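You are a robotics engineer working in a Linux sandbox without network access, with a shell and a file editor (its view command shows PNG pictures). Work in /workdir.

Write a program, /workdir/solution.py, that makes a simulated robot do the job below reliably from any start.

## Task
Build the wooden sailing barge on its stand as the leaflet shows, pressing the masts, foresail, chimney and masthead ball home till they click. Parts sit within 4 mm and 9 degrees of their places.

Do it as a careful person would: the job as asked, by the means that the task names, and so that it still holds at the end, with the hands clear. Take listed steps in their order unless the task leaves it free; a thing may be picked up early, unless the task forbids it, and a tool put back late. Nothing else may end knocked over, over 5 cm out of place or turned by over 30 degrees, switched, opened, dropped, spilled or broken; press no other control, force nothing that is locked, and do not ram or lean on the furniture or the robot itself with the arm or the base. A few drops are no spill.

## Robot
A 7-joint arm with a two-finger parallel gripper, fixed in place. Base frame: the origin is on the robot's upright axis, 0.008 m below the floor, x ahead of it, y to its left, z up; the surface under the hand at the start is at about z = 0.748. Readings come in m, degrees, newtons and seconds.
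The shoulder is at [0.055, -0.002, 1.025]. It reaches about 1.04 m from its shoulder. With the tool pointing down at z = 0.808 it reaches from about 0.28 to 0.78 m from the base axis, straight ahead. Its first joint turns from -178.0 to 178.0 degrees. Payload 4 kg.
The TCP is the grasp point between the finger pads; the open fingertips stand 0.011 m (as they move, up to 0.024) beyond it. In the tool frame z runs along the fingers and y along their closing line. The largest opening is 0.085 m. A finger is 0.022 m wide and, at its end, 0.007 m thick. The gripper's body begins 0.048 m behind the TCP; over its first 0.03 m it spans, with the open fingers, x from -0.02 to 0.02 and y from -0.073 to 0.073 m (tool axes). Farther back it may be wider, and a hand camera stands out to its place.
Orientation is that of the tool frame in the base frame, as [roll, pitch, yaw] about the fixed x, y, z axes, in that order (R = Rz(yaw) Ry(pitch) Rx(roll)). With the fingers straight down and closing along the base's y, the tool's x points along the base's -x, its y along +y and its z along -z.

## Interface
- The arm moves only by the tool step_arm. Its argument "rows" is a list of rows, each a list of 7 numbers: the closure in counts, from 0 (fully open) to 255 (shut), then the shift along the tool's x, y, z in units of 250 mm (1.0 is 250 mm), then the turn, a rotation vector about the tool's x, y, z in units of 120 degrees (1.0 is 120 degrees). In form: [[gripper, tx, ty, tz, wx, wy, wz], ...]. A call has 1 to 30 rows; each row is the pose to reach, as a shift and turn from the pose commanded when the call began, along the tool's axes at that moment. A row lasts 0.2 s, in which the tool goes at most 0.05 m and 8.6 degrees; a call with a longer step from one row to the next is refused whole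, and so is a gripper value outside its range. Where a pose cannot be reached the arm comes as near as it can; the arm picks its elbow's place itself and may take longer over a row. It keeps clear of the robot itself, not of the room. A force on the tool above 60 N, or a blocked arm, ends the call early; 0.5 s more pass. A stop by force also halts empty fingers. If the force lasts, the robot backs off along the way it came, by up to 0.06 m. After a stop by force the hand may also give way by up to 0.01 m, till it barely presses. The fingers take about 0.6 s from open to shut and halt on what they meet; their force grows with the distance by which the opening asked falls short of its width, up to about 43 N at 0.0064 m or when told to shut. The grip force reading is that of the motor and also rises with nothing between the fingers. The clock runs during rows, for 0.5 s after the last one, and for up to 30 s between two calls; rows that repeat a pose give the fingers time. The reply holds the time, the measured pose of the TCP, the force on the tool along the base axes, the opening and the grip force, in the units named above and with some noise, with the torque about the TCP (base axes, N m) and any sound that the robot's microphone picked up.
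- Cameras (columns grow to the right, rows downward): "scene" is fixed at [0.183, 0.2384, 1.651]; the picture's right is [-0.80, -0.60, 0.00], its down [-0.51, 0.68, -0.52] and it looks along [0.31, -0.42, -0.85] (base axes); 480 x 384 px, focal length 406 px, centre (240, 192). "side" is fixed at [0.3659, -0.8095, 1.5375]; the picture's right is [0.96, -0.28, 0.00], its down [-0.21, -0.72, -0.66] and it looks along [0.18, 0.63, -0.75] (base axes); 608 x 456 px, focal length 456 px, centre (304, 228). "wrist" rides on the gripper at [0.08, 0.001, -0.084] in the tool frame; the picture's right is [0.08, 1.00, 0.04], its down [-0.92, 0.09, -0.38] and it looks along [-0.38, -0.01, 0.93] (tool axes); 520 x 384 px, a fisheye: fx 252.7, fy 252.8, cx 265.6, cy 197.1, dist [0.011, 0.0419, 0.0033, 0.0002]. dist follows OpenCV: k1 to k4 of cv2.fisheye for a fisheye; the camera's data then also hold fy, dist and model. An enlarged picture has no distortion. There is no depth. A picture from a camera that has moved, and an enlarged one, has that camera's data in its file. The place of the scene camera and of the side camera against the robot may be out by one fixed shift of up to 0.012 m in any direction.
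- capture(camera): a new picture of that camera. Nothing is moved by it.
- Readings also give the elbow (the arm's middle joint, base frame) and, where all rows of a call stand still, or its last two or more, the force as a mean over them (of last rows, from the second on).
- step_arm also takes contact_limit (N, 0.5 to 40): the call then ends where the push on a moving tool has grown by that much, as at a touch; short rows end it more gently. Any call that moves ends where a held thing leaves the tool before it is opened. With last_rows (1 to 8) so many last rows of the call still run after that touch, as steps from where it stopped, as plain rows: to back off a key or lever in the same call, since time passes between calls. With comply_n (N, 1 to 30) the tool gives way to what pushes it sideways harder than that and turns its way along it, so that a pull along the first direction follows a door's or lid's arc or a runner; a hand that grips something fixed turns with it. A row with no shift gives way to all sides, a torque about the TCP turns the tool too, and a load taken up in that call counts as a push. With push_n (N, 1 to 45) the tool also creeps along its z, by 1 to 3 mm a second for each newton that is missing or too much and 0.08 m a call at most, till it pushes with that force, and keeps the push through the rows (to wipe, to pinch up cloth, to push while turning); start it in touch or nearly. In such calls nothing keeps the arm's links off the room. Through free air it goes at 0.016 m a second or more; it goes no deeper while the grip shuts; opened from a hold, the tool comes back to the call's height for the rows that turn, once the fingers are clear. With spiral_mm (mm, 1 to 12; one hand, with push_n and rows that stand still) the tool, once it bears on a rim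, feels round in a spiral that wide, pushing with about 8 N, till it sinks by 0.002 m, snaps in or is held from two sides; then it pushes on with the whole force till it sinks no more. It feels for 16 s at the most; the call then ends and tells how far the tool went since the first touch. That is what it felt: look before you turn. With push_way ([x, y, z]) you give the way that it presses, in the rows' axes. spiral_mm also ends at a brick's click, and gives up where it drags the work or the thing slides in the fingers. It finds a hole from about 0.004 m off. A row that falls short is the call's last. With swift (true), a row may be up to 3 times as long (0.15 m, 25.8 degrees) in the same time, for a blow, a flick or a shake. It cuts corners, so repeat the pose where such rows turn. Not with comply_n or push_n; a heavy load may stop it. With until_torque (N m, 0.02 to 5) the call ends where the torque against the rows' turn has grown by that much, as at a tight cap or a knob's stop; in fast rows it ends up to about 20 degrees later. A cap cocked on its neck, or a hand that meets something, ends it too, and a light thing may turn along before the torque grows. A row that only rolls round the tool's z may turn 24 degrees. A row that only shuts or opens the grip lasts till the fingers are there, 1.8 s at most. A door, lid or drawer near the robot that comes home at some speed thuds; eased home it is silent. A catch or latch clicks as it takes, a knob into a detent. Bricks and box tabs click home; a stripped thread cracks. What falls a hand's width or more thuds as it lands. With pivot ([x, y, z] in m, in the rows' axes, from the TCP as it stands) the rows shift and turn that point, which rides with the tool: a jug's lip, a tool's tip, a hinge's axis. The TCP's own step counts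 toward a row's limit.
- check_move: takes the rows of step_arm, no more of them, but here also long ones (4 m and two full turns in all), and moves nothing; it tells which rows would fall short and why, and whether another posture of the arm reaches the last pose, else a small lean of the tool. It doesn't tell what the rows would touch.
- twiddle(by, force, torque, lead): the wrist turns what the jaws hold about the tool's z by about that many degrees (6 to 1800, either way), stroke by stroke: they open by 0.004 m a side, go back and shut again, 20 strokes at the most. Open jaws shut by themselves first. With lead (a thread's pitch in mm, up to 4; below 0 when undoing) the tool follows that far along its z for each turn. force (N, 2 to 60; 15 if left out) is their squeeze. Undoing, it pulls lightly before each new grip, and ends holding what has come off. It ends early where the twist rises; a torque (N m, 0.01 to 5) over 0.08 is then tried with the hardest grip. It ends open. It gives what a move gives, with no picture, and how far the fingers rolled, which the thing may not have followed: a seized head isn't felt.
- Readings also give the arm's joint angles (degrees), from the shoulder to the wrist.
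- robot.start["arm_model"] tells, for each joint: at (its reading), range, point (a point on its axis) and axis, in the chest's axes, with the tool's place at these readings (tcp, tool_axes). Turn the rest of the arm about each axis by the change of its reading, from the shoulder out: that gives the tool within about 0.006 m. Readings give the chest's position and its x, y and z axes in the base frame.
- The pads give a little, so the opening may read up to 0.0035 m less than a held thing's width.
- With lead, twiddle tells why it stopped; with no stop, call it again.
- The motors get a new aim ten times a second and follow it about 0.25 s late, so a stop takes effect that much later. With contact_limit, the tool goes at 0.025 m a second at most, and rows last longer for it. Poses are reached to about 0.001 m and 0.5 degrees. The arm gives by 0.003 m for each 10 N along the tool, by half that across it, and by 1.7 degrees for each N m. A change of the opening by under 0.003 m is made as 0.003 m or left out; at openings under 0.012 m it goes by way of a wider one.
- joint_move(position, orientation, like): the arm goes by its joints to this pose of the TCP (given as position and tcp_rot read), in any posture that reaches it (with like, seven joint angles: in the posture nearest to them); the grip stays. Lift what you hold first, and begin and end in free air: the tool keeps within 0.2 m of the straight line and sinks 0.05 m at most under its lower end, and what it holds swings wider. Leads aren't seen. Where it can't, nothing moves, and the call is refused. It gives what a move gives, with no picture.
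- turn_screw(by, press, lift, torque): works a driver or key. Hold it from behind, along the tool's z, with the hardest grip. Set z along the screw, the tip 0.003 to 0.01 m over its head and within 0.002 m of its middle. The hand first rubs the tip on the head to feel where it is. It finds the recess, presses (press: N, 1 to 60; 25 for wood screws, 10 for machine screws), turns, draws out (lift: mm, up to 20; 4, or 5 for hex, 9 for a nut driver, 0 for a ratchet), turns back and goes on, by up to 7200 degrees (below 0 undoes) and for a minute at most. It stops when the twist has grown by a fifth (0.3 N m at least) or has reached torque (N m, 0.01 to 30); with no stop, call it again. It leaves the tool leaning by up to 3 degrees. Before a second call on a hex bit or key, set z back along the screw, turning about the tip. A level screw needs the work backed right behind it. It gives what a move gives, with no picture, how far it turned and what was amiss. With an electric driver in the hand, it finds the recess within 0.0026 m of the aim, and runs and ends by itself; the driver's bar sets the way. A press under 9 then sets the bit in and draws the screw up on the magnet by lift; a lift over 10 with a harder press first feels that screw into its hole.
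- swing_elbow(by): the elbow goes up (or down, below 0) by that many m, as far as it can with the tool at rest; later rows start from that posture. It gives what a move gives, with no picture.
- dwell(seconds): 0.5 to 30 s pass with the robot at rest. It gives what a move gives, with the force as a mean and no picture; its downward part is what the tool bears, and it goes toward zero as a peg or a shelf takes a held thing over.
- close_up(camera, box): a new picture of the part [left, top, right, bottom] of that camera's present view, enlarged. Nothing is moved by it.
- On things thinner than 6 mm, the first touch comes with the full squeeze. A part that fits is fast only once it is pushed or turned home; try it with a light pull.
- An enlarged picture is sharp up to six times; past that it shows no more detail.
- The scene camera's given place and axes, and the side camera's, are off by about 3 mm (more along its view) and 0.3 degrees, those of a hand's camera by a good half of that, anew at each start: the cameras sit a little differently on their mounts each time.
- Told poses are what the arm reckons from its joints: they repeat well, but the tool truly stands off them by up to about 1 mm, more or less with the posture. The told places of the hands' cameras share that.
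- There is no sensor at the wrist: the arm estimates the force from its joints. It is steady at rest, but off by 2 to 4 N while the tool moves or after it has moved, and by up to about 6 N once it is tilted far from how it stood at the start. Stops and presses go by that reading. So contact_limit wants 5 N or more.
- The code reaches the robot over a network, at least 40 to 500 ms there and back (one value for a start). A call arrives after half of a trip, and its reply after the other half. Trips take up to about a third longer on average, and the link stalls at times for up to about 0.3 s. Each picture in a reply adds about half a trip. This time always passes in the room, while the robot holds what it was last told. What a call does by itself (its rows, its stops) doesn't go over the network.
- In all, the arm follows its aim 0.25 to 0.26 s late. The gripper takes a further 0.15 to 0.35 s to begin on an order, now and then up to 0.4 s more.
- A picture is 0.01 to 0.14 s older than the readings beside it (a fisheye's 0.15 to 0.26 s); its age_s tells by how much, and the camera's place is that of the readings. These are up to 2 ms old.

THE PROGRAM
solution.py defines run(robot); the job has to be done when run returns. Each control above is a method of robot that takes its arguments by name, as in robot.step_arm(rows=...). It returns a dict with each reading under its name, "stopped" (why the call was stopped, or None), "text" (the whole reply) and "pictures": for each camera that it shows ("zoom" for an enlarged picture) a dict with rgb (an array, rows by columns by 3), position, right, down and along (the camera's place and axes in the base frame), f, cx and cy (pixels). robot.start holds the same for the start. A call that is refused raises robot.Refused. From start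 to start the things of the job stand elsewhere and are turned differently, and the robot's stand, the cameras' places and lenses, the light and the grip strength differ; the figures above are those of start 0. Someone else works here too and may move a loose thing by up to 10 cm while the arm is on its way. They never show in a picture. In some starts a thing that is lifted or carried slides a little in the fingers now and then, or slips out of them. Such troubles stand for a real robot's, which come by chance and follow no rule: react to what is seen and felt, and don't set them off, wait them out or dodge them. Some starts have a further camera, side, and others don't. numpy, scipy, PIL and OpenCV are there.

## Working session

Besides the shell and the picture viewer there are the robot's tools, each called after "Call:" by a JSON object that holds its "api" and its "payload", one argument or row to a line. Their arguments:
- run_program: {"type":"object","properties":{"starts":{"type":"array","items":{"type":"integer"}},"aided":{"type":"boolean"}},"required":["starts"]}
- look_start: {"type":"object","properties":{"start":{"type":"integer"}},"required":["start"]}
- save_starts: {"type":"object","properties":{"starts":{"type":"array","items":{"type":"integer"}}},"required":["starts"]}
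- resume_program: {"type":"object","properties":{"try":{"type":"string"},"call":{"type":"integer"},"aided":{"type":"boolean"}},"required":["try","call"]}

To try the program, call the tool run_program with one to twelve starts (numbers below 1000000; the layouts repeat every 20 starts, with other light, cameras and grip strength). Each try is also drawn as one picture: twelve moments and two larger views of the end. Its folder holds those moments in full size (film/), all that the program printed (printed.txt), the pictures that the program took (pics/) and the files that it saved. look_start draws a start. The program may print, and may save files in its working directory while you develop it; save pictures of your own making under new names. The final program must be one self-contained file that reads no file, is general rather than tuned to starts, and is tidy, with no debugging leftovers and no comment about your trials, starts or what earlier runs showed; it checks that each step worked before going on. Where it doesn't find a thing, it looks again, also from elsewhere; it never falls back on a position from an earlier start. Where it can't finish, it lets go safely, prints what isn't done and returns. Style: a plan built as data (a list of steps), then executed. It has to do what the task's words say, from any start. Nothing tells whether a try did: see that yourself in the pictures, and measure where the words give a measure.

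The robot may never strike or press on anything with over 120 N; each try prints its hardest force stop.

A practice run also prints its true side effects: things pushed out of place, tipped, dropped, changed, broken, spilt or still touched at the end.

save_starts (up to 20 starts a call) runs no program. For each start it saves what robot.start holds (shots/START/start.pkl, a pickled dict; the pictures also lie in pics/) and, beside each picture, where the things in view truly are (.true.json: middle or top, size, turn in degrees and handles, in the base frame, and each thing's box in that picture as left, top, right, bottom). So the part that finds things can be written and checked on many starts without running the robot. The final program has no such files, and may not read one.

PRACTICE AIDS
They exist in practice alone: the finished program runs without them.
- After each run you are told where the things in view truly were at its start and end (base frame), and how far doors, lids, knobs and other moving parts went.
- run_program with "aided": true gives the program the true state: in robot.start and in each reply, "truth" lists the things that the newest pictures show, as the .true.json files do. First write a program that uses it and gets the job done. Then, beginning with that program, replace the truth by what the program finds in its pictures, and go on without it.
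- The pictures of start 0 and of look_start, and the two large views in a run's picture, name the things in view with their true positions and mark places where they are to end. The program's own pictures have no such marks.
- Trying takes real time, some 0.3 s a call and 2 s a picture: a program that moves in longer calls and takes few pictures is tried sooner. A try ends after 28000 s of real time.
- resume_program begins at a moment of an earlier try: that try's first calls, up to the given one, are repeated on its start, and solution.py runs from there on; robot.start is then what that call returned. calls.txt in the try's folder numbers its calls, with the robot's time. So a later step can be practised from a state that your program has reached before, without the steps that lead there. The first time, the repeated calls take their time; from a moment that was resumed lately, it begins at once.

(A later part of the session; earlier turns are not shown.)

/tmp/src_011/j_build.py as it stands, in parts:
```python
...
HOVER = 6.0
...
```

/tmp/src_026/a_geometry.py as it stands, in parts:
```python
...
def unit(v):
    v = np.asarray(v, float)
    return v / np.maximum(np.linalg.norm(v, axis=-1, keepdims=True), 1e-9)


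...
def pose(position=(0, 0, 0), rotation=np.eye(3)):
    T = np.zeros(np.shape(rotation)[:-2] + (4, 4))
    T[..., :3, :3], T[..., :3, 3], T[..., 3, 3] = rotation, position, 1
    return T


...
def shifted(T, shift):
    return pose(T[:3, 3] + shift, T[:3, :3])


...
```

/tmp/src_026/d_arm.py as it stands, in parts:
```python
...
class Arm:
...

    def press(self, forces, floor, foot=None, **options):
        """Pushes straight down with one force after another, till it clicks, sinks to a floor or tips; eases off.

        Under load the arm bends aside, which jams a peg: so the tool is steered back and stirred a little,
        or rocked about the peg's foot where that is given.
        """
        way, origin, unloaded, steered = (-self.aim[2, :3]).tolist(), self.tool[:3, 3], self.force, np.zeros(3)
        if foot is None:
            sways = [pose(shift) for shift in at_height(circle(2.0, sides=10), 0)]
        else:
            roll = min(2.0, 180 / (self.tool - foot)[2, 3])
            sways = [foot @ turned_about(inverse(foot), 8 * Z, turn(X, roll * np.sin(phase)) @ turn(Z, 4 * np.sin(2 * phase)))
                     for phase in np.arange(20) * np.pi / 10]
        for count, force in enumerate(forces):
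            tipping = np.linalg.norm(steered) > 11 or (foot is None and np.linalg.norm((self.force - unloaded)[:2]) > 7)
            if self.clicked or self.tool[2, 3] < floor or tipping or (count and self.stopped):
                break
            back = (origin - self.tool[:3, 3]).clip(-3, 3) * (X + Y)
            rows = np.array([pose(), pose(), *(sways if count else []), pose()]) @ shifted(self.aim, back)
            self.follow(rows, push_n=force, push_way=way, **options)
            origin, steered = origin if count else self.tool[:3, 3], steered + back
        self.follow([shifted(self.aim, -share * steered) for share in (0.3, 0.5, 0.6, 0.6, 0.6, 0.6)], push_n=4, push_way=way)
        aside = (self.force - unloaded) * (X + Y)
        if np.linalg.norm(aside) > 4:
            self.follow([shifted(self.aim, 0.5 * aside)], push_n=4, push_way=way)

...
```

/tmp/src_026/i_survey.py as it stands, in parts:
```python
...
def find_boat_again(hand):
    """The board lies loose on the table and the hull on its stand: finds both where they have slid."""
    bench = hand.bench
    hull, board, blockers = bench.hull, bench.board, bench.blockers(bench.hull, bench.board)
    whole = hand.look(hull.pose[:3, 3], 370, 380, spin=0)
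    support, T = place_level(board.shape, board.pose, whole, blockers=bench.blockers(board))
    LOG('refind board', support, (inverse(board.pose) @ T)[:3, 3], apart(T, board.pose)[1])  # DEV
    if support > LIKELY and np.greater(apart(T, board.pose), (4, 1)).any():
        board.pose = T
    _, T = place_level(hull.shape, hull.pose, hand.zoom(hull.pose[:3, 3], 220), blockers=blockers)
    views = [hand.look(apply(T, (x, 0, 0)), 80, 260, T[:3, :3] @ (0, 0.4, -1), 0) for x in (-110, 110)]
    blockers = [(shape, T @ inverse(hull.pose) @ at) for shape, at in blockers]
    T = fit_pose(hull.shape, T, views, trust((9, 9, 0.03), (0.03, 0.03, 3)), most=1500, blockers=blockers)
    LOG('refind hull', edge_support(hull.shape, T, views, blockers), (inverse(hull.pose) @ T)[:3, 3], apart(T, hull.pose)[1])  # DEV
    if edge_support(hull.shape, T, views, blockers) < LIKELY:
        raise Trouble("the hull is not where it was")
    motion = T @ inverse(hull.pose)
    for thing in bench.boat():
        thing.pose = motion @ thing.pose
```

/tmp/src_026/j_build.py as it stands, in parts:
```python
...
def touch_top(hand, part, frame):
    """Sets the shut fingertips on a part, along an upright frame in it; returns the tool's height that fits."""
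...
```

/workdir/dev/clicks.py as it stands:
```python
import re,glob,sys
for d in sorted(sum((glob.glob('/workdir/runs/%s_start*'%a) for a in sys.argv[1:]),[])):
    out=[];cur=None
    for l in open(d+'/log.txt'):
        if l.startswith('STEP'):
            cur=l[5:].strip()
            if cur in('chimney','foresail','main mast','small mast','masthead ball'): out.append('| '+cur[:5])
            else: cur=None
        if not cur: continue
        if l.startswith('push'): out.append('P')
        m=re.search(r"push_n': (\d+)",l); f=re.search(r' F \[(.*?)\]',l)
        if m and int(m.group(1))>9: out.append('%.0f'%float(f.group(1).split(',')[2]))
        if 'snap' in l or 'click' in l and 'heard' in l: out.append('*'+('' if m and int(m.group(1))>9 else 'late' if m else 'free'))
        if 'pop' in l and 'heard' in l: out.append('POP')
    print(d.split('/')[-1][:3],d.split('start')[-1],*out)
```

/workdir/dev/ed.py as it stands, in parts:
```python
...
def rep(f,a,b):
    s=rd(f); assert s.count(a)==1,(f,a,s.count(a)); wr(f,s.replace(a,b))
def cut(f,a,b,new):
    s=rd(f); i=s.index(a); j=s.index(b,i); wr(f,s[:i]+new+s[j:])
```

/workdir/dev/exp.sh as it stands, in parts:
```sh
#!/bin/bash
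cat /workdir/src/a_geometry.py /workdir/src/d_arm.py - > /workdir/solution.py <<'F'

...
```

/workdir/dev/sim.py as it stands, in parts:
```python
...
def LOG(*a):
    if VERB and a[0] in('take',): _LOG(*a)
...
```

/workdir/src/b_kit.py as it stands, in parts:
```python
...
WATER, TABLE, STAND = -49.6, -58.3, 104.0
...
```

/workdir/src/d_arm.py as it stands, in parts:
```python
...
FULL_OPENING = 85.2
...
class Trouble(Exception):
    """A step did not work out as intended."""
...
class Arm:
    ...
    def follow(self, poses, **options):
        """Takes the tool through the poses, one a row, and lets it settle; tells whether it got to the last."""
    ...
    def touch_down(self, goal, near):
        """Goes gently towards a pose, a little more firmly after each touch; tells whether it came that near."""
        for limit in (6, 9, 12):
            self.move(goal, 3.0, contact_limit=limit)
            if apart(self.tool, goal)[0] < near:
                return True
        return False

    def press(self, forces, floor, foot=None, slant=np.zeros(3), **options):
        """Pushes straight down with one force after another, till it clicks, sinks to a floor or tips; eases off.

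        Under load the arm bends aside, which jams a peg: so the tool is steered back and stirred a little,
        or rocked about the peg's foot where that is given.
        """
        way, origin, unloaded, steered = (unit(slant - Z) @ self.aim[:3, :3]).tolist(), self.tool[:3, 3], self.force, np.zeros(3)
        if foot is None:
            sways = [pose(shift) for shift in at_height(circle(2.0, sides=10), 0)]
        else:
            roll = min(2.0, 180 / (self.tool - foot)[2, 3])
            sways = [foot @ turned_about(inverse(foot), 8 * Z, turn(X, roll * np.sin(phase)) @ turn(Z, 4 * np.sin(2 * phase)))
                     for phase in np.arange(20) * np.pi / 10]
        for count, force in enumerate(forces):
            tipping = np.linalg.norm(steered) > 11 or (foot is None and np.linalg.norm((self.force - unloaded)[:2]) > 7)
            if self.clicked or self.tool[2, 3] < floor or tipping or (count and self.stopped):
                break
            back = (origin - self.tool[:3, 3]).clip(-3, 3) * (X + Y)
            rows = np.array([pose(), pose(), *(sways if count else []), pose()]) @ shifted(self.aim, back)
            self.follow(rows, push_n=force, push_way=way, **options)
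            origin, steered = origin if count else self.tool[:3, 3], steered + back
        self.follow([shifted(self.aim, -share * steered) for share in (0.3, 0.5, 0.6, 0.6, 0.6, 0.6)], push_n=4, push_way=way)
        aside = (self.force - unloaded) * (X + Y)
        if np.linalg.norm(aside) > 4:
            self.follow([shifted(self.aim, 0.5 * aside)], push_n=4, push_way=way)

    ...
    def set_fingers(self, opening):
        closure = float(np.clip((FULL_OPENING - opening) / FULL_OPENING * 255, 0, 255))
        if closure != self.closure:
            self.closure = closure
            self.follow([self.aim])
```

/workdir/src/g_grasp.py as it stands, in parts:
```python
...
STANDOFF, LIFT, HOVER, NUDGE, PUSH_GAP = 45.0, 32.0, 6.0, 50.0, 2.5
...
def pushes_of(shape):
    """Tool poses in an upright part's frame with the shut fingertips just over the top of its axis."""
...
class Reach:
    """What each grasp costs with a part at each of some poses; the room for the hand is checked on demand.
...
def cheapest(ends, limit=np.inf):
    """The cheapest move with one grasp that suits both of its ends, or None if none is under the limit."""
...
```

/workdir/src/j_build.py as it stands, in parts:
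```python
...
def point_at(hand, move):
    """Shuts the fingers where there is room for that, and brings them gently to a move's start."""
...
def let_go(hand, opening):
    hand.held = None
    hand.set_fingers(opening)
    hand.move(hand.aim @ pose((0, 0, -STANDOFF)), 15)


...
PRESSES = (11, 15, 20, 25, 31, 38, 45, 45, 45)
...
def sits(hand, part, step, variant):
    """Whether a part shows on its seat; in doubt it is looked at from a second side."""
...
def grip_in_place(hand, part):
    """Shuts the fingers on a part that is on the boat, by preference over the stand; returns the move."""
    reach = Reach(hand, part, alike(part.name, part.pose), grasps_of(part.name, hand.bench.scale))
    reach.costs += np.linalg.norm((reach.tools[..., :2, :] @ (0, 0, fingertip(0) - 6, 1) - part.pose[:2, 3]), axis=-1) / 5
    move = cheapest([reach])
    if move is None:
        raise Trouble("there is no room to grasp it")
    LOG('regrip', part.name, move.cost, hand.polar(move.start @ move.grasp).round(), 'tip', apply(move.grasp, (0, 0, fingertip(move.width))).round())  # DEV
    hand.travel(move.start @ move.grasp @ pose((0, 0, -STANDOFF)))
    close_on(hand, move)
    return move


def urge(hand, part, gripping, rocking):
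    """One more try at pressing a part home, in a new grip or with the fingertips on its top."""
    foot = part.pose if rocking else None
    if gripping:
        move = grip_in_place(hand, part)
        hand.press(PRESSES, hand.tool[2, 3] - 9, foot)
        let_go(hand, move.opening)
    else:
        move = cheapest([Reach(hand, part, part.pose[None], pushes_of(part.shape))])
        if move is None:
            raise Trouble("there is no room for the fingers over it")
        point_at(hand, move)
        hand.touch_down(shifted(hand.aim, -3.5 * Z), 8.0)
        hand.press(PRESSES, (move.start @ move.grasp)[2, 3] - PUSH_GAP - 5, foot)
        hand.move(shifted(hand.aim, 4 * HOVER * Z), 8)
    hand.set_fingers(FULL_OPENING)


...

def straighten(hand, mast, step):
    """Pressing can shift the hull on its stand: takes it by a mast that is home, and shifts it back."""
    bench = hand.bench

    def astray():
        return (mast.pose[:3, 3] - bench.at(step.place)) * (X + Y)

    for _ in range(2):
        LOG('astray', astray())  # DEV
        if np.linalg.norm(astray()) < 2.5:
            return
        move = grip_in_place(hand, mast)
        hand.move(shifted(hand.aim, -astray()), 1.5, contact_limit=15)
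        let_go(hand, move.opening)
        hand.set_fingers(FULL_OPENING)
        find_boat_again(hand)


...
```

```bash
cd /workdir && cat > /tmp/e.py <<'EOF'
exec(open('/workdir/dev/ed.py').read())
rep('d_arm.py', 'foot=None, slant=np.zeros(3), **options', 'foot=None, **options')
rep('d_arm.py', '(unit(slant - Z) @ self.aim[:3, :3]).tolist()', '(-Z @ self.aim[:3, :3]).tolist()')
rep('j_build.py', 'by preference over the stand; returns the move', 'by preference on its axis; returns the move')
cut('j_build.py', 'def urge(', 'def straighten(', '''def touch_top(hand, part):
    """Sets the shut fingertips on the top of a part that is on the boat; returns the tool's height with the part home."""
    move = cheapest([Reach(hand, part, part.pose[None], pushes_of(part.shape))])
    if move is None:
        raise Trouble("there is no room for the fingers over it")
    point_at(hand, move)
    hand.touch_down(shifted(hand.aim, -3.5 * Z), 8.0)
    return (move.start @ move.grasp)[2, 3] - PUSH_GAP


def press_top(hand, part, foot=None):
    hand.press(PRESSES, touch_top(hand, part) - 4, foot)
    hand.move(shifted(hand.aim, 4 * HOVER * Z), 8)


def rock_top(hand, part):
    press_top(hand, part, part.pose)


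def rock_in_grip(hand, part):
    move = grip_in_place(hand, part)
    hand.press(PRESSES, hand.tool[2, 3] - 9, part.pose)
    let_go(hand, move.opening)


def press_briefly(hand, part):
    """Beyond the stand's ends a steady push tips the boat: short pushes, each a little deeper, are over before it does."""
    touch_top(hand, part)
    top = hand.tool
    for depth in (8, 10, 12, 14, 16, 18, 20, 22):
        hand.move(shifted(top, 4 * HOVER * Z))
        hand.follow([shifted(top, height * Z) for height in (-depth, -8, 0, 4 * HOVER)])
        LOG('inspect brief', depth, hand.clicked, hand.stopped)  # DEV
        if hand.clicked or hand.stopped:
            break
    hand.move(shifted(top, 4 * HOVER * Z))


def make_fast(hand, part, step, variant):
    """Checks that a part that has been let go is on its seat, and presses it in one way after another till it clicks."""
    overhangs = abs(step.place[0]) > STAND
    ways = [press_top] + ([press_briefly] * overhangs + [rock_in_grip, rock_top]) * 2
    while True:
        if not sits(hand, part, step, variant) and not hand.clicked:
            raise Trouble("it did not stay on its seat")
        if hand.clicked or not step.clicks:
            return
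        if not ways:
            raise Trouble("it does not click home")
        ways.pop(0)(hand, part)
        hand.set_fingers(FULL_OPENING)


''')
rep('j_build.py', 'Pressing can shift the hull on its stand: takes it', 'Pressing can shift the boat on the board: takes it')
rep('i_survey.py', 'The board lies loose on the table and the hull on its stand: finds', 'The board lies loose on the table and the boat on the board: finds')
EOF
python3 /tmp/e.py && ./build.sh dev && time python3 dev/sim.py 0 3 2>&1 | tail -12 | cut -c1-200
```

```text
2295 solution.py
0 takes 22 62s [('topsai', 7.2), ('barrel', 4.8), ('chimne', 5.6)] []
1 takes 19 21s [('topsai', 5.5)] []
2 takes 22 55s [('port l', 8.1), ('TIP', 36.0), ('starbo', 10.7)] []
3 takes 21 17s [('port l', 13.1), ('port l', 8.1)] []
real	2m36.966s
user	2m35.059s
sys	0m1.766s
```

Call:
{"api": "run_program", "payload": {
  "starts": [105,102,112,113,114,115,116,117,118,119,120,121]
}}

```text
start 105: the program ran to its end; ended at 1089 s after 590 calls; force stops 0; side effects: none; picture: runs/035_start105/film.png
truly, at the start (base frame, m): rudder middle [0.57, 0.086, 0.77], turned 114.0 degrees; leeboard middle [0.5, 0.09, 0.757], turned 46.0 degrees; leeboard middle [0.648, -0.363, 0.757], turned 26.0 degrees; deck cabin middle [0.535, 0.252, 0.76], turned -1.0 degrees; long hatch cover middle [0.393, -0.182, 0.754], turned 83.0 degrees; toy barrel middle [0.63, -0.005, 0.76], turned 50.0 degrees; toy barrel middle [0.494, -0.065, 0.751], turned 98.0 degrees; toy barrel middle [0.456, -0.122, 0.751], turned 122.0 degrees; toy barrel middle [0.531, -0.36, 0.751], turned -9.0 degrees; short hatch cover middle [0.541, -0.182, 0.762], turned 15.0 degrees; lifebuoy middle [0.6, -0.211, 0.754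], turned -155.0 degrees; windlass middle [0.584, -0.462, 0.75], turned -113.0 degrees; topsail middle [0.696, 0.134, 0.762], turned 40.0 degrees; stove chimney middle [0.482, 0.194, 0.747], turned 4.0 degrees; small mast middle [0.764, 0.183, 0.799], turned -84.0 degrees; main mast middle [0.82, -0.325, 0.832], turned -84.0 degrees
truly, at the end (base frame, m): rudder middle [0.7, 0.077, 0.791], turned -83.0 degrees; leeboard middle [0.676, -0.078, 0.791], turned -83.0 degrees; leeboard middle [0.758, -0.068, 0.791], turned -83.0 degrees; deck cabin middle [0.709, -0.004, 0.813], turned -83.0 degrees; long hatch cover middle [0.718, -0.074, 0.811], turned -83.0 degrees; toy barrel middle [0.716, -0.063, 0.824], turned 132.0 degrees; toy barrel middle [0.714, -0.042, 0.824], turned 43.0 degrees; toy barrel middle [0.719, -0.085, 0.824], turned 65.0 degrees; toy barrel middle [0.722, -0.107, 0.824], turned -79.0 degrees; short hatch cover middle [0.729, -0.169, 0.811], turned -83.0 degrees; lifebuoy middle [0.729, -0.169, 0.818], turned -96.0 degrees; windlass middle [0.731, -0.215, 0.811], turned -81.0 degrees; topsail middle [0.72, -0.098, 0.94], turned -83.0 degrees; stove chimney middle [0.709, -0.004, 0.831], turned 22.0 degrees; small mast middle [0.702, 0.056, 0.848], turned -83.0 degrees; main mast middle [0.719, -0.086, 0.882], turned -83.0 degrees
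The barge is built.
calls 590 real 1916 cpu 119

start 102: the program ran to its end; ended at 1337 s after 721 calls; force stops 0; side effects: none; picture: runs/035_start102/film.png
truly, at the start (base frame, m): rudder middle [0.399, 0.256, 0.76], turned -86.0 degrees; leeboard middle [0.431, 0.224, 0.752], turned 104.0 degrees; leeboard middle [0.43, -0.282, 0.747], turned 100.0 degrees; deck cabin middle [0.483, 0.37, 0.754], turned 156.0 degrees; long hatch cover middle [0.445, 0.057, 0.761], turned 81.0 degrees; toy barrel middle [0.354, -0.06, 0.75], turned -6.0 degrees; toy barrel middle [0.424, -0.177, 0.747], turned -102.0 degrees; toy barrel middle [0.375, -0.181, 0.75], turned 167.0 degrees; toy barrel middle [0.374, 0.015, 0.75], turned 127.0 degrees; short hatch cover middle [0.427, -0.104, 0.757], turned -137.0 degrees; lifebuoy middle [0.365, 0.106, 0.743], turned 98.0 degrees; windlass middle [0.479, -0.355, 0.748], turned -60.0 degrees; topsail middle [0.737, 0.05, 0.76], turned -107.0 degrees; stove chimney middle [0.381, 0.191, 0.746], turned 40.0 degrees; small mast middle [0.702, 0.27, 0.797], turned -88.0 degrees; main mast middle [0.718, -0.241, 0.83], turned -88.0 degrees
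truly, at the end (base frame, m): rudder middle [0.631, 0.171, 0.789], turned -88.0 degrees; leeboard middle [0.595, 0.018, 0.789], turned -88.0 degrees; leeboard middle [0.677, 0.021, 0.789], turned -88.0 degrees; deck cabin middle [0.633, 0.089, 0.811], turned 92.0 degrees; long hatch cover middle [0.636, 0.019, 0.81], turned 92.0 degrees; toy barrel middle [0.636, 0.03, 0.822], turned 95.0 degrees; toy barrel middle [0.635, 0.053, 0.822], turned -70.0 degrees; toy barrel middle [0.637, 0.008, 0.822], turned -28.0 degrees; toy barrel middle [0.638, -0.014, 0.822], turned 164.0 degrees; short hatch cover middle [0.639, -0.077, 0.809], turned -88.0 degrees; lifebuoy middle [0.64, -0.077, 0.816], turned 87.0 degrees; windlass middle [0.64, -0.114, 0.805], turned -88.0 degrees; topsail middle [0.637, -0.005, 0.938], turned -88.0 degrees; stove chimney middle [0.633, 0.089, 0.829], turned 16.0 degrees; small mast middle [0.632, 0.149, 0.846], turned -88.0 degrees; main mast middle [0.636, 0.007, 0.881], turned -88.0 degrees
TROUBLE starboard leeboard there is no room to grasp it
The barge is built.
calls 721 real 2376 cpu 253

start 112: the program ran to its end; ended at 1031 s after 589 calls; force stops 0; side effects: none; picture: runs/035_start112/film.png
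truly, at the start (base frame, m): rudder middle [0.495, 0.319, 0.779], turned -84.0 degrees; leeboard middle [0.428, 0.278, 0.762], turned 125.0 degrees; leeboard middle [0.524, -0.19, 0.766], turned -154.0 degrees; deck cabin middle [0.503, 0.376, 0.77], turned 169.0 degrees; long hatch cover middle [0.48, 0.13, 0.771], turned -102.0 degrees; toy barrel middle [0.525, 0.069, 0.768], turned 88.0 degrees; toy barrel middle [0.451, 0.008, 0.76], turned 69.0 degrees; toy barrel middle [0.405, -0.245, 0.76], turned 82.0 degrees; toy barrel middle [0.479, -0.314, 0.76], turned 91.0 degrees; short hatch cover middle [0.576, -0.006, 0.771], turned 157.0 degrees; lifebuoy middle [0.414, -0.086, 0.754], turned 67.0 degrees; windlass middle [0.591, -0.196, 0.767], turned -52.0 degrees; topsail middle [0.636, 0.247, 0.771], turned -166.0 degrees; stove chimney middle [0.416, 0.159, 0.756], turned -97.0 degrees; small mast middle [0.726, 0.307, 0.808], turned -85.0 degrees; main mast middle [0.768, -0.211, 0.842], turned -85.0 degrees
truly, at the end (base frame, m): rudder middle [0.659, 0.202, 0.8], turned -85.0 degrees; leeboard middle [0.629, 0.046, 0.8], turned -85.0 degrees; leeboard middle [0.713, 0.053, 0.8], turned -85.0 degrees; deck cabin middle [0.666, 0.12, 0.822], turned 94.0 degrees; long hatch cover middle [0.671, 0.048, 0.821], turned 95.0 degrees; toy barrel middle [0.669, 0.082, 0.833], turned 120.0 degrees; toy barrel middle [0.673, 0.036, 0.833], turned -167.0 degrees; toy barrel middle [0.671, 0.059, 0.833], turned 79.0 degrees; toy barrel middle [0.674, 0.014, 0.833], turned 134.0 degrees; short hatch cover middle [0.679, -0.05, 0.82], turned -85.0 degrees; lifebuoy middle [0.68, -0.05, 0.827], turned 63.0 degrees; windlass middle [0.682, -0.085, 0.816],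 turned -85.0 degrees; topsail middle [0.673, 0.024, 0.951], turned -85.0 degrees; stove chimney middle [0.666, 0.12, 0.84], turned 16.0 degrees; small mast middle [0.66, 0.181, 0.858], turned -85.0 degrees; main mast middle [0.672, 0.036, 0.893], turned -85.0 degrees
The barge is built.
calls 589 real 1804 cpu 124

start 113: the program ran to its end; ended at 1507 s after 831 calls; force stops 0; side effects: none; picture: runs/035_start113/film.png
truly, at the start (base frame, m): rudder middle [0.54, 0.343, 0.767], turned 161.0 degrees; leeboard middle [0.46, 0.482, 0.742], turned 41.0 degrees; leeboard middle [0.577, 0.101, 0.754], turned 8.0 degrees; deck cabin middle [0.391, 0.281, 0.752], turned -65.0 degrees; long hatch cover middle [0.449, 0.102, 0.751], turned 72.0 degrees; toy barrel middle [0.494, -0.049, 0.748], turned 80.0 degrees; toy barrel middle [0.559, 0.017, 0.756], turned 89.0 degrees; toy barrel middle [0.575, 0.225, 0.756], turned 179.0 degrees; toy barrel middle [0.586, -0.035, 0.756], turned -74.0 degrees; short hatch cover middle [0.68, -0.117, 0.759], turned 151.0 degrees; lifebuoy middle [0.571, 0.057, 0.75], turned -9.0 degrees; windlass middle [0.5, 0.259, 0.746], turned -163.0 degrees; topsail middle [0.7, 0.438, 0.759], turned -140.0 degrees; stove chimney middle [0.489, 0.368, 0.744], turned -153.0 degrees; small mast middle [0.769, 0.453, 0.795], turned -84.0 degrees; main mast middle [0.827, -0.059, 0.829], turned -84.0 degrees
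truly, at the end (base frame, m): rudder middle [0.706, 0.348, 0.787], turned -83.0 degrees; leeboard middle [0.683, 0.192, 0.788], turned -83.0 degrees; leeboard middle [0.766, 0.202, 0.788], turned -83.0 degrees; deck cabin middle [0.716, 0.266, 0.81], turned 97.0 degrees; long hatch cover middle [0.725, 0.196, 0.808], turned -83.0 degrees; toy barrel middle [0.726, 0.185, 0.821], turned -77.0 degrees; toy barrel middle [0.721, 0.229, 0.821], turned -32.0 degrees; toy barrel middle [0.724, 0.207, 0.821], turned 106.0 degrees; toy barrel middle [0.729, 0.163, 0.821], turned 146.0 degrees; short hatch cover middle [0.736, 0.1, 0.808], turned -83.0 degrees; lifebuoy middle [0.737, 0.1, 0.815], turned -156.0 degrees; windlass middle [0.741, 0.064, 0.804], turned -85.0 degrees; topsail middle [0.727, 0.172, 0.938], turned -83.0 degrees; stove chimney middle [0.716, 0.266, 0.828], turned 67.0 degrees; small mast middle [0.709, 0.327, 0.845], turned -84.0 degrees; main mast middle [0.726, 0.184, 0.88], turned -83.0 degrees
TROUBLE foresail it slipped out of the fingers
TROUBLE foresail it found no way there; nothing moved
TROUBLE foresail it does not sit in the fingers as it should
The barge is built.
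calls 830 real 2653 cpu 176

start 114: the program ran to its end; ended at 1655 s after 901 calls; force stops 0; side effects: none; picture: runs/035_start114/film.png
truly, at the start (base frame, m): rudder middle [0.512, 0.156, 0.766], turned 92.0 degrees; leeboard middle [0.498, 0.05, 0.749], turned 118.0 degrees; leeboard middle [0.461, -0.121, 0.758], turned -112.0 degrees; deck cabin middle [0.587, 0.043, 0.769], turned 172.0 degrees; long hatch cover middle [0.427, -0.285, 0.758], turned -91.0 degrees; toy barrel middle [0.598, -0.202, 0.764], turned -80.0 degrees; toy barrel middle [0.561, -0.115, 0.764], turned -135.0 degrees; toy barrel middle [0.528, -0.291, 0.764], turned -148.0 degrees; toy barrel middle [0.543, -0.165, 0.764], turned 163.0 degrees; short hatch cover middle [0.462, -0.388, 0.758], turned 77.0 degrees; lifebuoy middle [0.65, -0.393, 0.758], turned -7.0 degrees; windlass middle [0.529, -0.454, 0.753], turned -84.0 degrees; topsail middle [0.734, 0.151, 0.767], turned -132.0 degrees; stove chimney middle [0.629, 0.148, 0.76], turned 11.0 degrees; small mast middle [0.841, 0.153, 0.805], turned -95.0 degrees; main mast middle [0.797, -0.38, 0.84], turned -95.0 degrees
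truly, at the end (base frame, m): rudder middle [0.756, 0.059, 0.796], turned -94.0 degrees; leeboard middle [0.701, -0.096, 0.796], turned -94.0 degrees; leeboard middle [0.787, -0.102, 0.797], turned -94.0 degrees; deck cabin middle [0.75, -0.027, 0.82], turned -94.0 degrees; long hatch cover middle [0.744, -0.1, 0.818], turned -95.0 degrees; toy barrel middle [0.747, -0.066, 0.831], turned -133.0 degrees; toy barrel middle [0.74, -0.135, 0.831], turned 101.0 degrees; toy barrel middle [0.744, -0.088, 0.831], turned -118.0 degrees; toy barrel middle [0.742, -0.111, 0.831], turned -142.0 degrees; short hatch cover middle [0.736, -0.201, 0.818], turned -94.0 degrees; lifebuoy middle [0.736, -0.201, 0.825], turned -4.0 degrees; windlass middle [0.733, -0.238, 0.813], turned -94.0 degrees; topsail middle [0.742, -0.125, 0.953], turned -94.0 degrees; stove chimney middle [0.75, -0.027, 0.838], turned 26.0 degrees; small mast middle [0.754, 0.036, 0.856], turned -94.0 degrees; main mast middle [0.743, -0.112, 0.892], turned -94.0 degrees
TROUBLE port leeboard there is no clear way for the arm
TROUBLE barrel it slipped out of the fingers
The barge is built.
calls 901 real 2777 cpu 191

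start 115: the program ran to its end; ended at 1151 s after 590 calls; force stops 0; side effects: none; picture: runs/035_start115/film.png
truly, at the start (base frame, m): rudder middle [0.473, 0.149, 0.774], turned 145.0 degrees; leeboard middle [0.515, 0.278, 0.761], turned -141.0 degrees; leeboard middle [0.545, -0.297, 0.761], turned -104.0 degrees; deck cabin middle [0.381, 0.217, 0.759], turned -90.0 degrees; long hatch cover middle [0.331, -0.113, 0.758], turned -121.0 degrees; toy barrel middle [0.419, 0.08, 0.755], turned 148.0 degrees; toy barrel middle [0.405, -0.121, 0.755], turned 33.0 degrees; toy barrel middle [0.422, -0.048, 0.755], turned 21.0 degrees; toy barrel middle [0.461, -0.107, 0.764], turned -117.0 degrees; short hatch cover middle [0.399, 0.01, 0.758], turned 40.0 degrees; lifebuoy middle [0.517, -0.176, 0.758], turned -112.0 degrees; windlass middle [0.42, -0.322, 0.757], turned -63.0 degrees; topsail middle [0.706, 0.159, 0.766], turned -46.0 degrees; stove chimney middle [0.543, 0.163, 0.76], turned 155.0 degrees; small mast middle [0.745, 0.208, 0.803], turned -93.0 degrees; main mast middle [0.719, -0.307, 0.837], turned -93.0 degrees
truly, at the end (base frame, m): rudder middle [0.663, 0.114, 0.795], turned -92.0 degrees; leeboard middle [0.614, -0.036, 0.795], turned -92.0 degrees; leeboard middle [0.698, -0.04, 0.795], turned -92.0 degrees; deck cabin middle [0.659, 0.032, 0.817], turned 88.0 degrees; long hatch cover middle [0.657, -0.038, 0.816], turned -92.0 degrees; toy barrel middle [0.657, -0.049, 0.828], turned -95.0 degrees; toy barrel middle [0.658, -0.005, 0.828], turned 18.0 degrees; toy barrel middle [0.658, -0.027, 0.828], turned 4.0 degrees; toy barrel middle [0.656, -0.072, 0.828], turned 107.0 degrees; short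 hatch cover middle [0.652, -0.136, 0.815], turned -92.0 degrees; lifebuoy middle [0.653, -0.136, 0.822], turned -55.0 degrees; windlass middle [0.651, -0.172, 0.811], turned 88.0 degrees; topsail middle [0.655, -0.063, 0.946], turned -92.0 degrees; stove chimney middle [0.659, 0.032, 0.835], turned 12.0 degrees; small mast middle [0.662, 0.093, 0.853], turned -92.0 degrees; main mast middle [0.656, -0.051, 0.887], turned -93.0 degrees
The barge is built.
calls 590 real 1874 cpu 130

start 116: the program ran to its end; ended at 1094 s after 717 calls; force stops 0; side effects: none; picture: runs/035_start116/film.png
truly, at the start (base frame, m): rudder middle [0.396, 0.21, 0.751], turned -8.0 degrees; leeboard middle [0.431, 0.101, 0.742], turned 112.0 degrees; leeboard middle [0.54, -0.398, 0.735], turned 18.0 degrees; deck cabin middle [0.501, 0.132, 0.754], turned -104.0 degrees; long hatch cover middle [0.442, -0.129, 0.749], turned -160.0 degrees; toy barrel middle [0.589, -0.06, 0.75], turned -67.0 degrees; toy barrel middle [0.514, -0.236, 0.75], turned 174.0 degrees; toy barrel middle [0.522, -0.044, 0.75], turned 107.0 degrees; toy barrel middle [0.376, -0.023, 0.741], turned -150.0 degrees; short hatch cover middle [0.441, -0.228, 0.744], turned -145.0 degrees; lifebuoy middle [0.502, -0.279, 0.744], turned -127.0 degrees; windlass middle [0.569, -0.325, 0.748], turned 31.0 degrees; topsail middle [0.624, 0.197, 0.752], turned 178.0 degrees; stove chimney middle [0.508, 0.227, 0.746], turned -132.0 degrees; small mast middle [0.718, 0.237, 0.788], turned -85.0 degrees; main mast middle [0.761, -0.267, 0.821], turned -85.0 degrees
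truly, at the end (base frame, m): rudder middle [0.651, 0.134, 0.78], turned -84.0 degrees; leeboard middle [0.624, -0.018, 0.78], turned -84.0 degrees; leeboard middle [0.706, -0.01, 0.78], turned -84.0 degrees; deck cabin middle [0.659, 0.054, 0.802], turned 96.0 degrees; long hatch cover middle [0.666, -0.015, 0.801], turned 96.0 degrees; toy barrel middle [0.665, -0.004, 0.813], turned -153.0 degrees; toy barrel middle [0.663, 0.018, 0.813], turned -132.0 degrees; toy barrel middle [0.667, -0.026, 0.813], turned -38.0 degrees; toy barrel middle [0.67, -0.048, 0.813], turned 166.0 degrees; short hatch cover middle [0.675, -0.11, 0.8], turned 96.0 degrees; lifebuoy middle [0.675, -0.11, 0.807], turned -73.0 degrees; windlass middle [0.679, -0.145, 0.796], turned 96.0 degrees; topsail middle [0.668, -0.039, 0.928], turned -85.0 degrees; stove chimney middle [0.659, 0.054, 0.82], turned 20.0 degrees; small mast middle [0.652, 0.113, 0.837], turned -84.0 degrees; main mast middle [0.667, -0.027, 0.871], turned -85.0 degrees
TROUBLE chimney the fingers did not close on it squarely
TROUBLE chimney it is no longer where it was
The barge is built.
calls 717 real 2033 cpu 135

start 117: the program ran to its end; ended at 895 s after 537 calls; force stops 0; side effects: none; picture: runs/035_start117/film.png
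truly, at the start (base frame, m): rudder middle [0.454, 0.078, 0.77], turned 64.0 degrees; leeboard middle [0.586, 0.049, 0.766], turned -20.0 degrees; leeboard middle [0.476, -0.287, 0.761], turned 16.0 degrees; deck cabin middle [0.503, 0.148, 0.764], turned -5.0 degrees; long hatch cover middle [0.433, -0.047, 0.763], turned 150.0 degrees; toy barrel middle [0.473, -0.201, 0.76], turned -145.0 degrees; toy barrel middle [0.506, -0.36, 0.768], turned 118.0 degrees; toy barrel middle [0.602, -0.402, 0.768], turned 111.0 degrees; toy barrel middle [0.609, -0.151, 0.768], turned 113.0 degrees; short hatch cover middle [0.594, -0.092, 0.771], turned -7.0 degrees; lifebuoy middle [0.536, -0.219, 0.762], turned 67.0 degrees; windlass middle [0.461, -0.145, 0.758], turned -98.0 degrees; topsail middle [0.681, 0.137, 0.771], turned 3.0 degrees; stove chimney middle [0.55, 0.218, 0.764], turned 149.0 degrees; small mast middle [0.79, 0.136, 0.807], turned -94.0 degrees; main mast middle [0.757, -0.366, 0.84], turned -94.0 degrees
truly, at the end (base frame, m): rudder middle [0.71, 0.045, 0.799], turned -94.0 degrees; leeboard middle [0.66, -0.101, 0.799], turned -94.0 degrees; leeboard middle [0.741, -0.106, 0.799], turned -94.0 degrees; deck cabin middle [0.705, -0.035, 0.821], turned -93.0 degrees; long hatch cover middle [0.701, -0.105, 0.819], turned -94.0 degrees; toy barrel middle [0.7, -0.116, 0.831], turned 162.0 degrees; toy barrel middle [0.699, -0.137, 0.831], turned -82.0 degrees; toy barrel middle [0.702, -0.094, 0.831], turned 168.0 degrees; toy barrel middle [0.703, -0.072, 0.831], turned -162.0 degrees; short hatch cover middle [0.695, -0.199, 0.819], turned -94.0 degrees; lifebuoy middle [0.695, -0.199, 0.825], turned -160.0 degrees; windlass middle [0.693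, -0.234, 0.815], turned 86.0 degrees; topsail middle [0.699, -0.128, 0.946], turned -94.0 degrees; stove chimney middle [0.705, -0.035, 0.838], turned 27.0 degrees; small mast middle [0.708, 0.024, 0.855], turned -93.0 degrees; main mast middle [0.7, -0.116, 0.889], turned -94.0 degrees
The barge is built.
calls 537 real 1588 cpu 119

start 118: the program ran to its end; ended at 1003 s after 621 calls; force stops 0; side effects: none; picture: runs/035_start118/film.png
truly, at the start (base frame, m): rudder middle [0.438, 0.209, 0.772], turned -10.0 degrees; leeboard middle [0.514, 0.316, 0.766], turned -180.0 degrees; leeboard middle [0.641, -0.272, 0.768], turned 86.0 degrees; deck cabin middle [0.605, 0.165, 0.775], turned -49.0 degrees; long hatch cover middle [0.434, -0.18, 0.764], turned 35.0 degrees; toy barrel middle [0.597, -0.043, 0.77], turned 109.0 degrees; toy barrel middle [0.601, 0.094, 0.77], turned 61.0 degrees; toy barrel middle [0.584, -0.34, 0.77], turned -17.0 degrees; toy barrel middle [0.462, -0.046, 0.762], turned -24.0 degrees; short hatch cover middle [0.392, 0.104, 0.764], turned 77.0 degrees; lifebuoy middle [0.604, -0.194, 0.764], turned -132.0 degrees; windlass middle [0.542, 0.073, 0.768], turned 56.0 degrees; topsail middle [0.685, 0.27, 0.773], turned -159.0 degrees; stove chimney middle [0.492, 0.264, 0.765], turned -118.0 degrees; small mast middle [0.777, 0.28, 0.811], turned -89.0 degrees; main mast middle [0.787, -0.261, 0.847], turned -89.0 degrees
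truly, at the end (base frame, m): rudder middle [0.699, 0.176, 0.803], turned -89.0 degrees; leeboard middle [0.66, 0.015, 0.803], turned -89.0 degrees; leeboard middle [0.747, 0.017, 0.803], turned -89.0 degrees; deck cabin middle [0.702, 0.09, 0.827], turned -88.0 degrees; long hatch cover middle [0.704, 0.015, 0.825], turned 91.0 degrees; toy barrel middle [0.703, 0.05, 0.838], turned 160.0 degrees; toy barrel middle [0.704, 0.027, 0.838], turned 26.0 degrees; toy barrel middle [0.704, 0.004, 0.838], turned -13.0 degrees; toy barrel middle [0.705, -0.02, 0.838], turned 33.0 degrees; short hatch cover middle [0.706, -0.086, 0.825], turned 91.0 degrees; lifebuoy middle [0.706, -0.086, 0.832], turned 31.0 degrees; windlass middle [0.706, -0.124, 0.82], turned 91.0 degrees; topsail middle [0.704, -0.01, 0.961], turned -89.0 degrees; stove chimney middle [0.702, 0.09, 0.846], turned 31.0 degrees; small mast middle [0.7, 0.153, 0.864], turned -89.0 degrees; main mast middle [0.704, 0.003, 0.9], turned -89.0 degrees
TROUBLE masthead ball it is no longer where it was
The barge is built.
calls 621 real 1839 cpu 164

start 119: the program ran to its end; ended at 1062 s after 636 calls; force stops 0; side effects: none; picture: runs/035_start119/film.png
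truly, at the start (base frame, m): rudder middle [0.452, 0.095, 0.752], turned -7.0 degrees; leeboard middle [0.445, 0.26, 0.744], turned 157.0 degrees; leeboard middle [0.498, -0.262, 0.738], turned 23.0 degrees; deck cabin middle [0.578, 0.259, 0.754], turned -71.0 degrees; long hatch cover middle [0.484, -0.158, 0.749], turned -40.0 degrees; toy barrel middle [0.464, -0.05, 0.742], turned 171.0 degrees; toy barrel middle [0.505, 0.064, 0.75], turned 2.0 degrees; toy barrel middle [0.533, -0.365, 0.742], turned -28.0 degrees; toy barrel middle [0.548, 0.016, 0.75], turned -6.0 degrees; short hatch cover middle [0.408, 0.003, 0.744], turned -119.0 degrees; lifebuoy middle [0.645, -0.297, 0.744], turned 70.0 degrees; windlass middle [0.611, -0.39, 0.74], turned -140.0 degrees; topsail middle [0.802, 0.113, 0.752], turned -144.0 degrees; stove chimney middle [0.537, 0.309, 0.738], turned -41.0 degrees; small mast middle [0.752, 0.242, 0.788], turned -84.0 degrees; main mast middle [0.806, -0.262, 0.822], turned -84.0 degrees
truly, at the end (base frame, m): rudder middle [0.689, 0.138, 0.781], turned -84.0 degrees; leeboard middle [0.665, -0.016, 0.781], turned -84.0 degrees; leeboard middle [0.746, -0.007, 0.781], turned -84.0 degrees; deck cabin middle [0.698, 0.057, 0.803], turned -83.0 degrees; long hatch cover middle [0.706, -0.012, 0.801], turned 96.0 degrees; toy barrel middle [0.703, 0.021, 0.813], turned 121.0 degrees; toy barrel middle [0.705, -0.001, 0.813], turned 34.0 degrees; toy barrel middle [0.71, -0.045, 0.813], turned -140.0 degrees; toy barrel middle [0.707, -0.022, 0.813], turned 148.0 degrees; short hatch cover middle [0.717, -0.107, 0.801], turned -84.0 degrees; lifebuoy middle [0.717, -0.107, 0.807], turned 154.0 degrees; windlass middle [0.72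, -0.142, 0.797], turned 96.0 degrees; topsail middle [0.708, -0.036, 0.929], turned -84.0 degrees; stove chimney middle [0.698, 0.057, 0.82], turned 21.0 degrees; small mast middle [0.692, 0.117, 0.838], turned -84.0 degrees; main mast middle [0.707, -0.024, 0.872], turned -84.0 degrees
The barge is built.
calls 636 real 2014 cpu 127

start 120: the program ran to its end; ended at 1551 s after 711 calls; force stops 0; side effects: none; picture: runs/035_start120/film.png
truly, at the start (base frame, m): rudder middle [0.477, 0.129, 0.779], turned -7.0 degrees; leeboard middle [0.529, 0.154, 0.757], turned 65.0 degrees; leeboard middle [0.481, -0.187, 0.759], turned 17.0 degrees; deck cabin middle [0.552, -0.026, 0.773], turned 142.0 degrees; long hatch cover middle [0.504, -0.254, 0.771], turned -122.0 degrees; toy barrel middle [0.552, -0.318, 0.768], turned -142.0 degrees; toy barrel middle [0.509, -0.086, 0.768], turned 4.0 degrees; toy barrel middle [0.375, -0.384, 0.76], turned 22.0 degrees; toy barrel middle [0.377, -0.184, 0.76], turned 145.0 degrees; short hatch cover middle [0.373, -0.12, 0.762], turned -72.0 degrees; lifebuoy middle [0.503, -0.543, 0.754], turned -98.0 degrees; windlass middle [0.462, -0.335, 0.763], turned -120.0 degrees; topsail middle [0.775, -0.18, 0.771], turned -123.0 degrees; stove chimney middle [0.415, 0.107, 0.756], turned 18.0 degrees; small mast middle [0.746, 0.077, 0.808], turned -89.0 degrees; main mast middle [0.755, -0.441, 0.842], turned -89.0 degrees
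truly, at the end (base frame, m): rudder middle [0.671, -0.023, 0.8], turned -89.0 degrees; leeboard middle [0.632, -0.177, 0.8], turned -89.0 degrees; leeboard middle [0.716, -0.175, 0.8], turned -89.0 degrees; deck cabin middle [0.672, -0.106, 0.822], turned -89.0 degrees; long hatch cover middle [0.675, -0.177, 0.821], turned -89.0 degrees; toy barrel middle [0.675, -0.189, 0.833], turned 83.0 degrees; toy barrel middle [0.675, -0.166, 0.833], turned -147.0 degrees; toy barrel middle [0.676, -0.211, 0.833], turned 127.0 degrees; toy barrel middle [0.673, -0.143, 0.833], turned -35.0 degrees; short hatch cover middle [0.676, -0.276, 0.82], turned 91.0 degrees; lifebuoy middle [0.676, -0.275, 0.827], turned 91.0 degrees; windlass middle [0.678, -0.311, 0.816], turned 91.0 degrees; topsail middle [0.675, -0.202, 0.951], turned -89.0 degrees; stove chimney middle [0.672, -0.106, 0.84], turned 1.0 degrees; small mast middle [0.671, -0.045, 0.858], turned -89.0 degrees; main mast middle [0.675, -0.19, 0.893], turned -89.0 degrees
TROUBLE deck cabin it slipped out of the fingers
TROUBLE barrel it slipped out of the fingers
The barge is built.
calls 711 real 2424 cpu 178

start 121: the program ran to its end; ended at 1257 s after 608 calls; force stops 0; side effects: none; picture: runs/035_start121/film.png
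truly, at the start (base frame, m): rudder middle [0.602, 0.03, 0.774], turned 71.0 degrees; leeboard middle [0.522, 0.063, 0.757], turned -145.0 degrees; leeboard middle [0.593, -0.312, 0.76], turned 160.0 degrees; deck cabin middle [0.576, 0.19, 0.767], turned 114.0 degrees; long hatch cover middle [0.61, -0.076, 0.766], turned -134.0 degrees; toy barrel middle [0.51, -0.173, 0.754], turned 60.0 degrees; toy barrel middle [0.609, -0.243, 0.763], turned 174.0 degrees; toy barrel middle [0.409, -0.21, 0.754], turned -115.0 degrees; toy barrel middle [0.459, -0.108, 0.754], turned 104.0 degrees; short hatch cover middle [0.535, -0.245, 0.765], turned 39.0 degrees; lifebuoy middle [0.603, -0.382, 0.757], turned -87.0 degrees; windlass middle [0.509, -0.345, 0.758], turned 93.0 degrees; topsail middle [0.725, 0.126, 0.766], turned -161.0 degrees; stove chimney middle [0.522, 0.211, 0.75], turned -91.0 degrees; small mast middle [0.824, 0.167, 0.803], turned -92.0 degrees; main mast middle [0.801, -0.363, 0.838], turned -92.0 degrees
truly, at the end (base frame, m): rudder middle [0.742, 0.069, 0.795], turned -92.0 degrees; leeboard middle [0.692, -0.085, 0.795], turned -92.0 degrees; leeboard middle [0.778, -0.089, 0.795], turned -92.0 degrees; deck cabin middle [0.738, -0.015, 0.818], turned -93.0 degrees; long hatch cover middle [0.735, -0.087, 0.817], turned 88.0 degrees; toy barrel middle [0.736, -0.053, 0.829], turned 160.0 degrees; toy barrel middle [0.734, -0.099, 0.829], turned -159.0 degrees; toy barrel middle [0.735, -0.076, 0.829], turned -117.0 degrees; toy barrel middle [0.734, -0.122, 0.829], turned 164.0 degrees; short hatch cover middle [0.73, -0.188, 0.816], turned -92.0 degrees; lifebuoy middle [0.73, -0.188, 0.823], turned 13.0 degrees; windlass middle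 [0.729, -0.225, 0.812], turned -92.0 degrees; topsail middle [0.734, -0.113, 0.95], turned -93.0 degrees; stove chimney middle [0.738, -0.015, 0.837], turned 13.0 degrees; small mast middle [0.741, 0.047, 0.855], turned -92.0 degrees; main mast middle [0.735, -0.101, 0.89], turned -92.0 degrees
TROUBLE topsail it did not stay on its seat
The barge is built.
calls 608 real 2202 cpu 269
```

```bash
cd /workdir && ls runs/035_start105 runs/035_start105/film; python3 dev/clicks.py 035 2>&1 | cut -c1-220; grep -h "brief" runs/035_*/log.txt | cut -c1-100; grep -n "windlass" runs/035_start105/log.txt | cut -c1-220 | head -30
```

```text
runs/035_start105:
cal.pkl
calls.txt
film
film.png
log.txt
pics
printed.txt
rec.pkl
show.pkl
solution.py
watch.pkl

runs/035_start105/film:
00_0s.png
01_38s.png
02_84s.png
03_128s.png
04_181s.png
05_254s.png
06_392s.png
07_541s.png
08_703s.png
09_831s.png
10_971s.png
11_1089s.png
035 102 | chimn 12 14 20 25 32 * | fores 12 11 14 20 * | main  11 14 20 24 * | small 11 14 * | masth 11 14 20 26 32 *
035 105 | chimn 10 15 19 25 * | fores 10 11 14 20 24 31 *free | main  11 14 20 24 * | small 12 14 20 25 30 * | masth 10 *
035 112 | chimn 11 13 12 15 20 * | fores 10 11 * | main  10 14 * | small 10 * | masth 10 14 *
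035 113 | chimn 10 15 * | fores 11 15 * | main  11 14 20 24 31 38 * | small 11 14 20 24 30 -1 * | masth 10 14 20 25 30 10 15 20 25 31 *
035 114 | chimn 11 15 19 25 31 * | fores 10 11 14 * | main  10 14 20 * | small 11 14 19 25 * | masth 11 16 19 25 *
035 115 | chimn 11 15 * | fores 12 11 15 * | main  12 16 * | small 10 * | masth 10 *
035 116 | chimn 11 15 20 * | fores 11 11 15 19 25 *free | main  10 15 19 * | small 11 15 20 * | masth 11 15 20 25 32 *
035 117 | chimn 11 * | fores 11 11 15 * | main  11 14 * | small 11 16 * | masth 10 *
035 118 | chimn 10 * | fores 12 15 20 * | main  11 15 18 * | small 11 15 20 * | masth 10 *
035 119 | chimn 11 15 19 25 30 * | fores 11 * | main  11 14 20 24 * | small 11 14 20 25 * | masth 10 15 20 25 30 38 11 15 20 24 *
035 120 | chimn 12 * | fores 10 11 15 * | main  10 * | small 11 * | masth 10 15 20 24 31 *
035 121 | chimn 11 * | fores 11 10 15 * | main  11 14 * | small 11 15 * | masth 10 14 20 *
inspect brief 8 True False
inspect brief 8 True False
68:search topsail 0.94 [-228.    2.  -36.] 4 ; lifebuoy 0.90 [ 110. -134.  -44.] 0 ; port leeb 0.89 [ 269. -103.  -41.] 21 ; masthead  0.89 [ -33. -117.  -39.] 8 ; long hatc 0.89 [  59. -340.  -44.] 0 ; barrel 0.88 [ -49
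218:STEP windlass
222:recognise windlass 1 score 0.87 moved [-0.08 -0.04  0.  ] axis 0.0 up [0. 0. 1.] other 0.70 vs truth 
225:recognise windlass 2 score 0.83 moved [-0.26  0.09  0.37] axis 0.1 up [ 0. -0.  1.] other 0.65 vs truth 
226:take windlass cost 0.39 width 43.12 opening 55.12 polar [-41. 697. 768. -14.  -5. 108.] put [-17. 700. 825. -14.  -6. 113.] axis [0. 1. 0.] tip [1. 0. 7.]
236:hold windlass [0.89, 0.36] [152, 157] 0.82 slid [-0.67  0.21  0.47] turned [ 0.13  0.12 -0.04] vs truth 
242:hold windlass [0.91, 0.3] [154, 151] 0.79 slid [ 0.56 -0.02 -0.76] turned [ 0.11 -0.39  0.11] vs truth 
250:hold windlass [0.89, 0.68] [149, 148] 0.83 slid [-0.02 -0.02  0.04] turned [0.13 0.05 0.07] vs truth 
253:insert windlass off [ 0.26 -0.43  0.3 ]
259:inspect windlass 1 0.91 [ 0.21 -0.31  0.34] [0.3  0.24 0.65]
```

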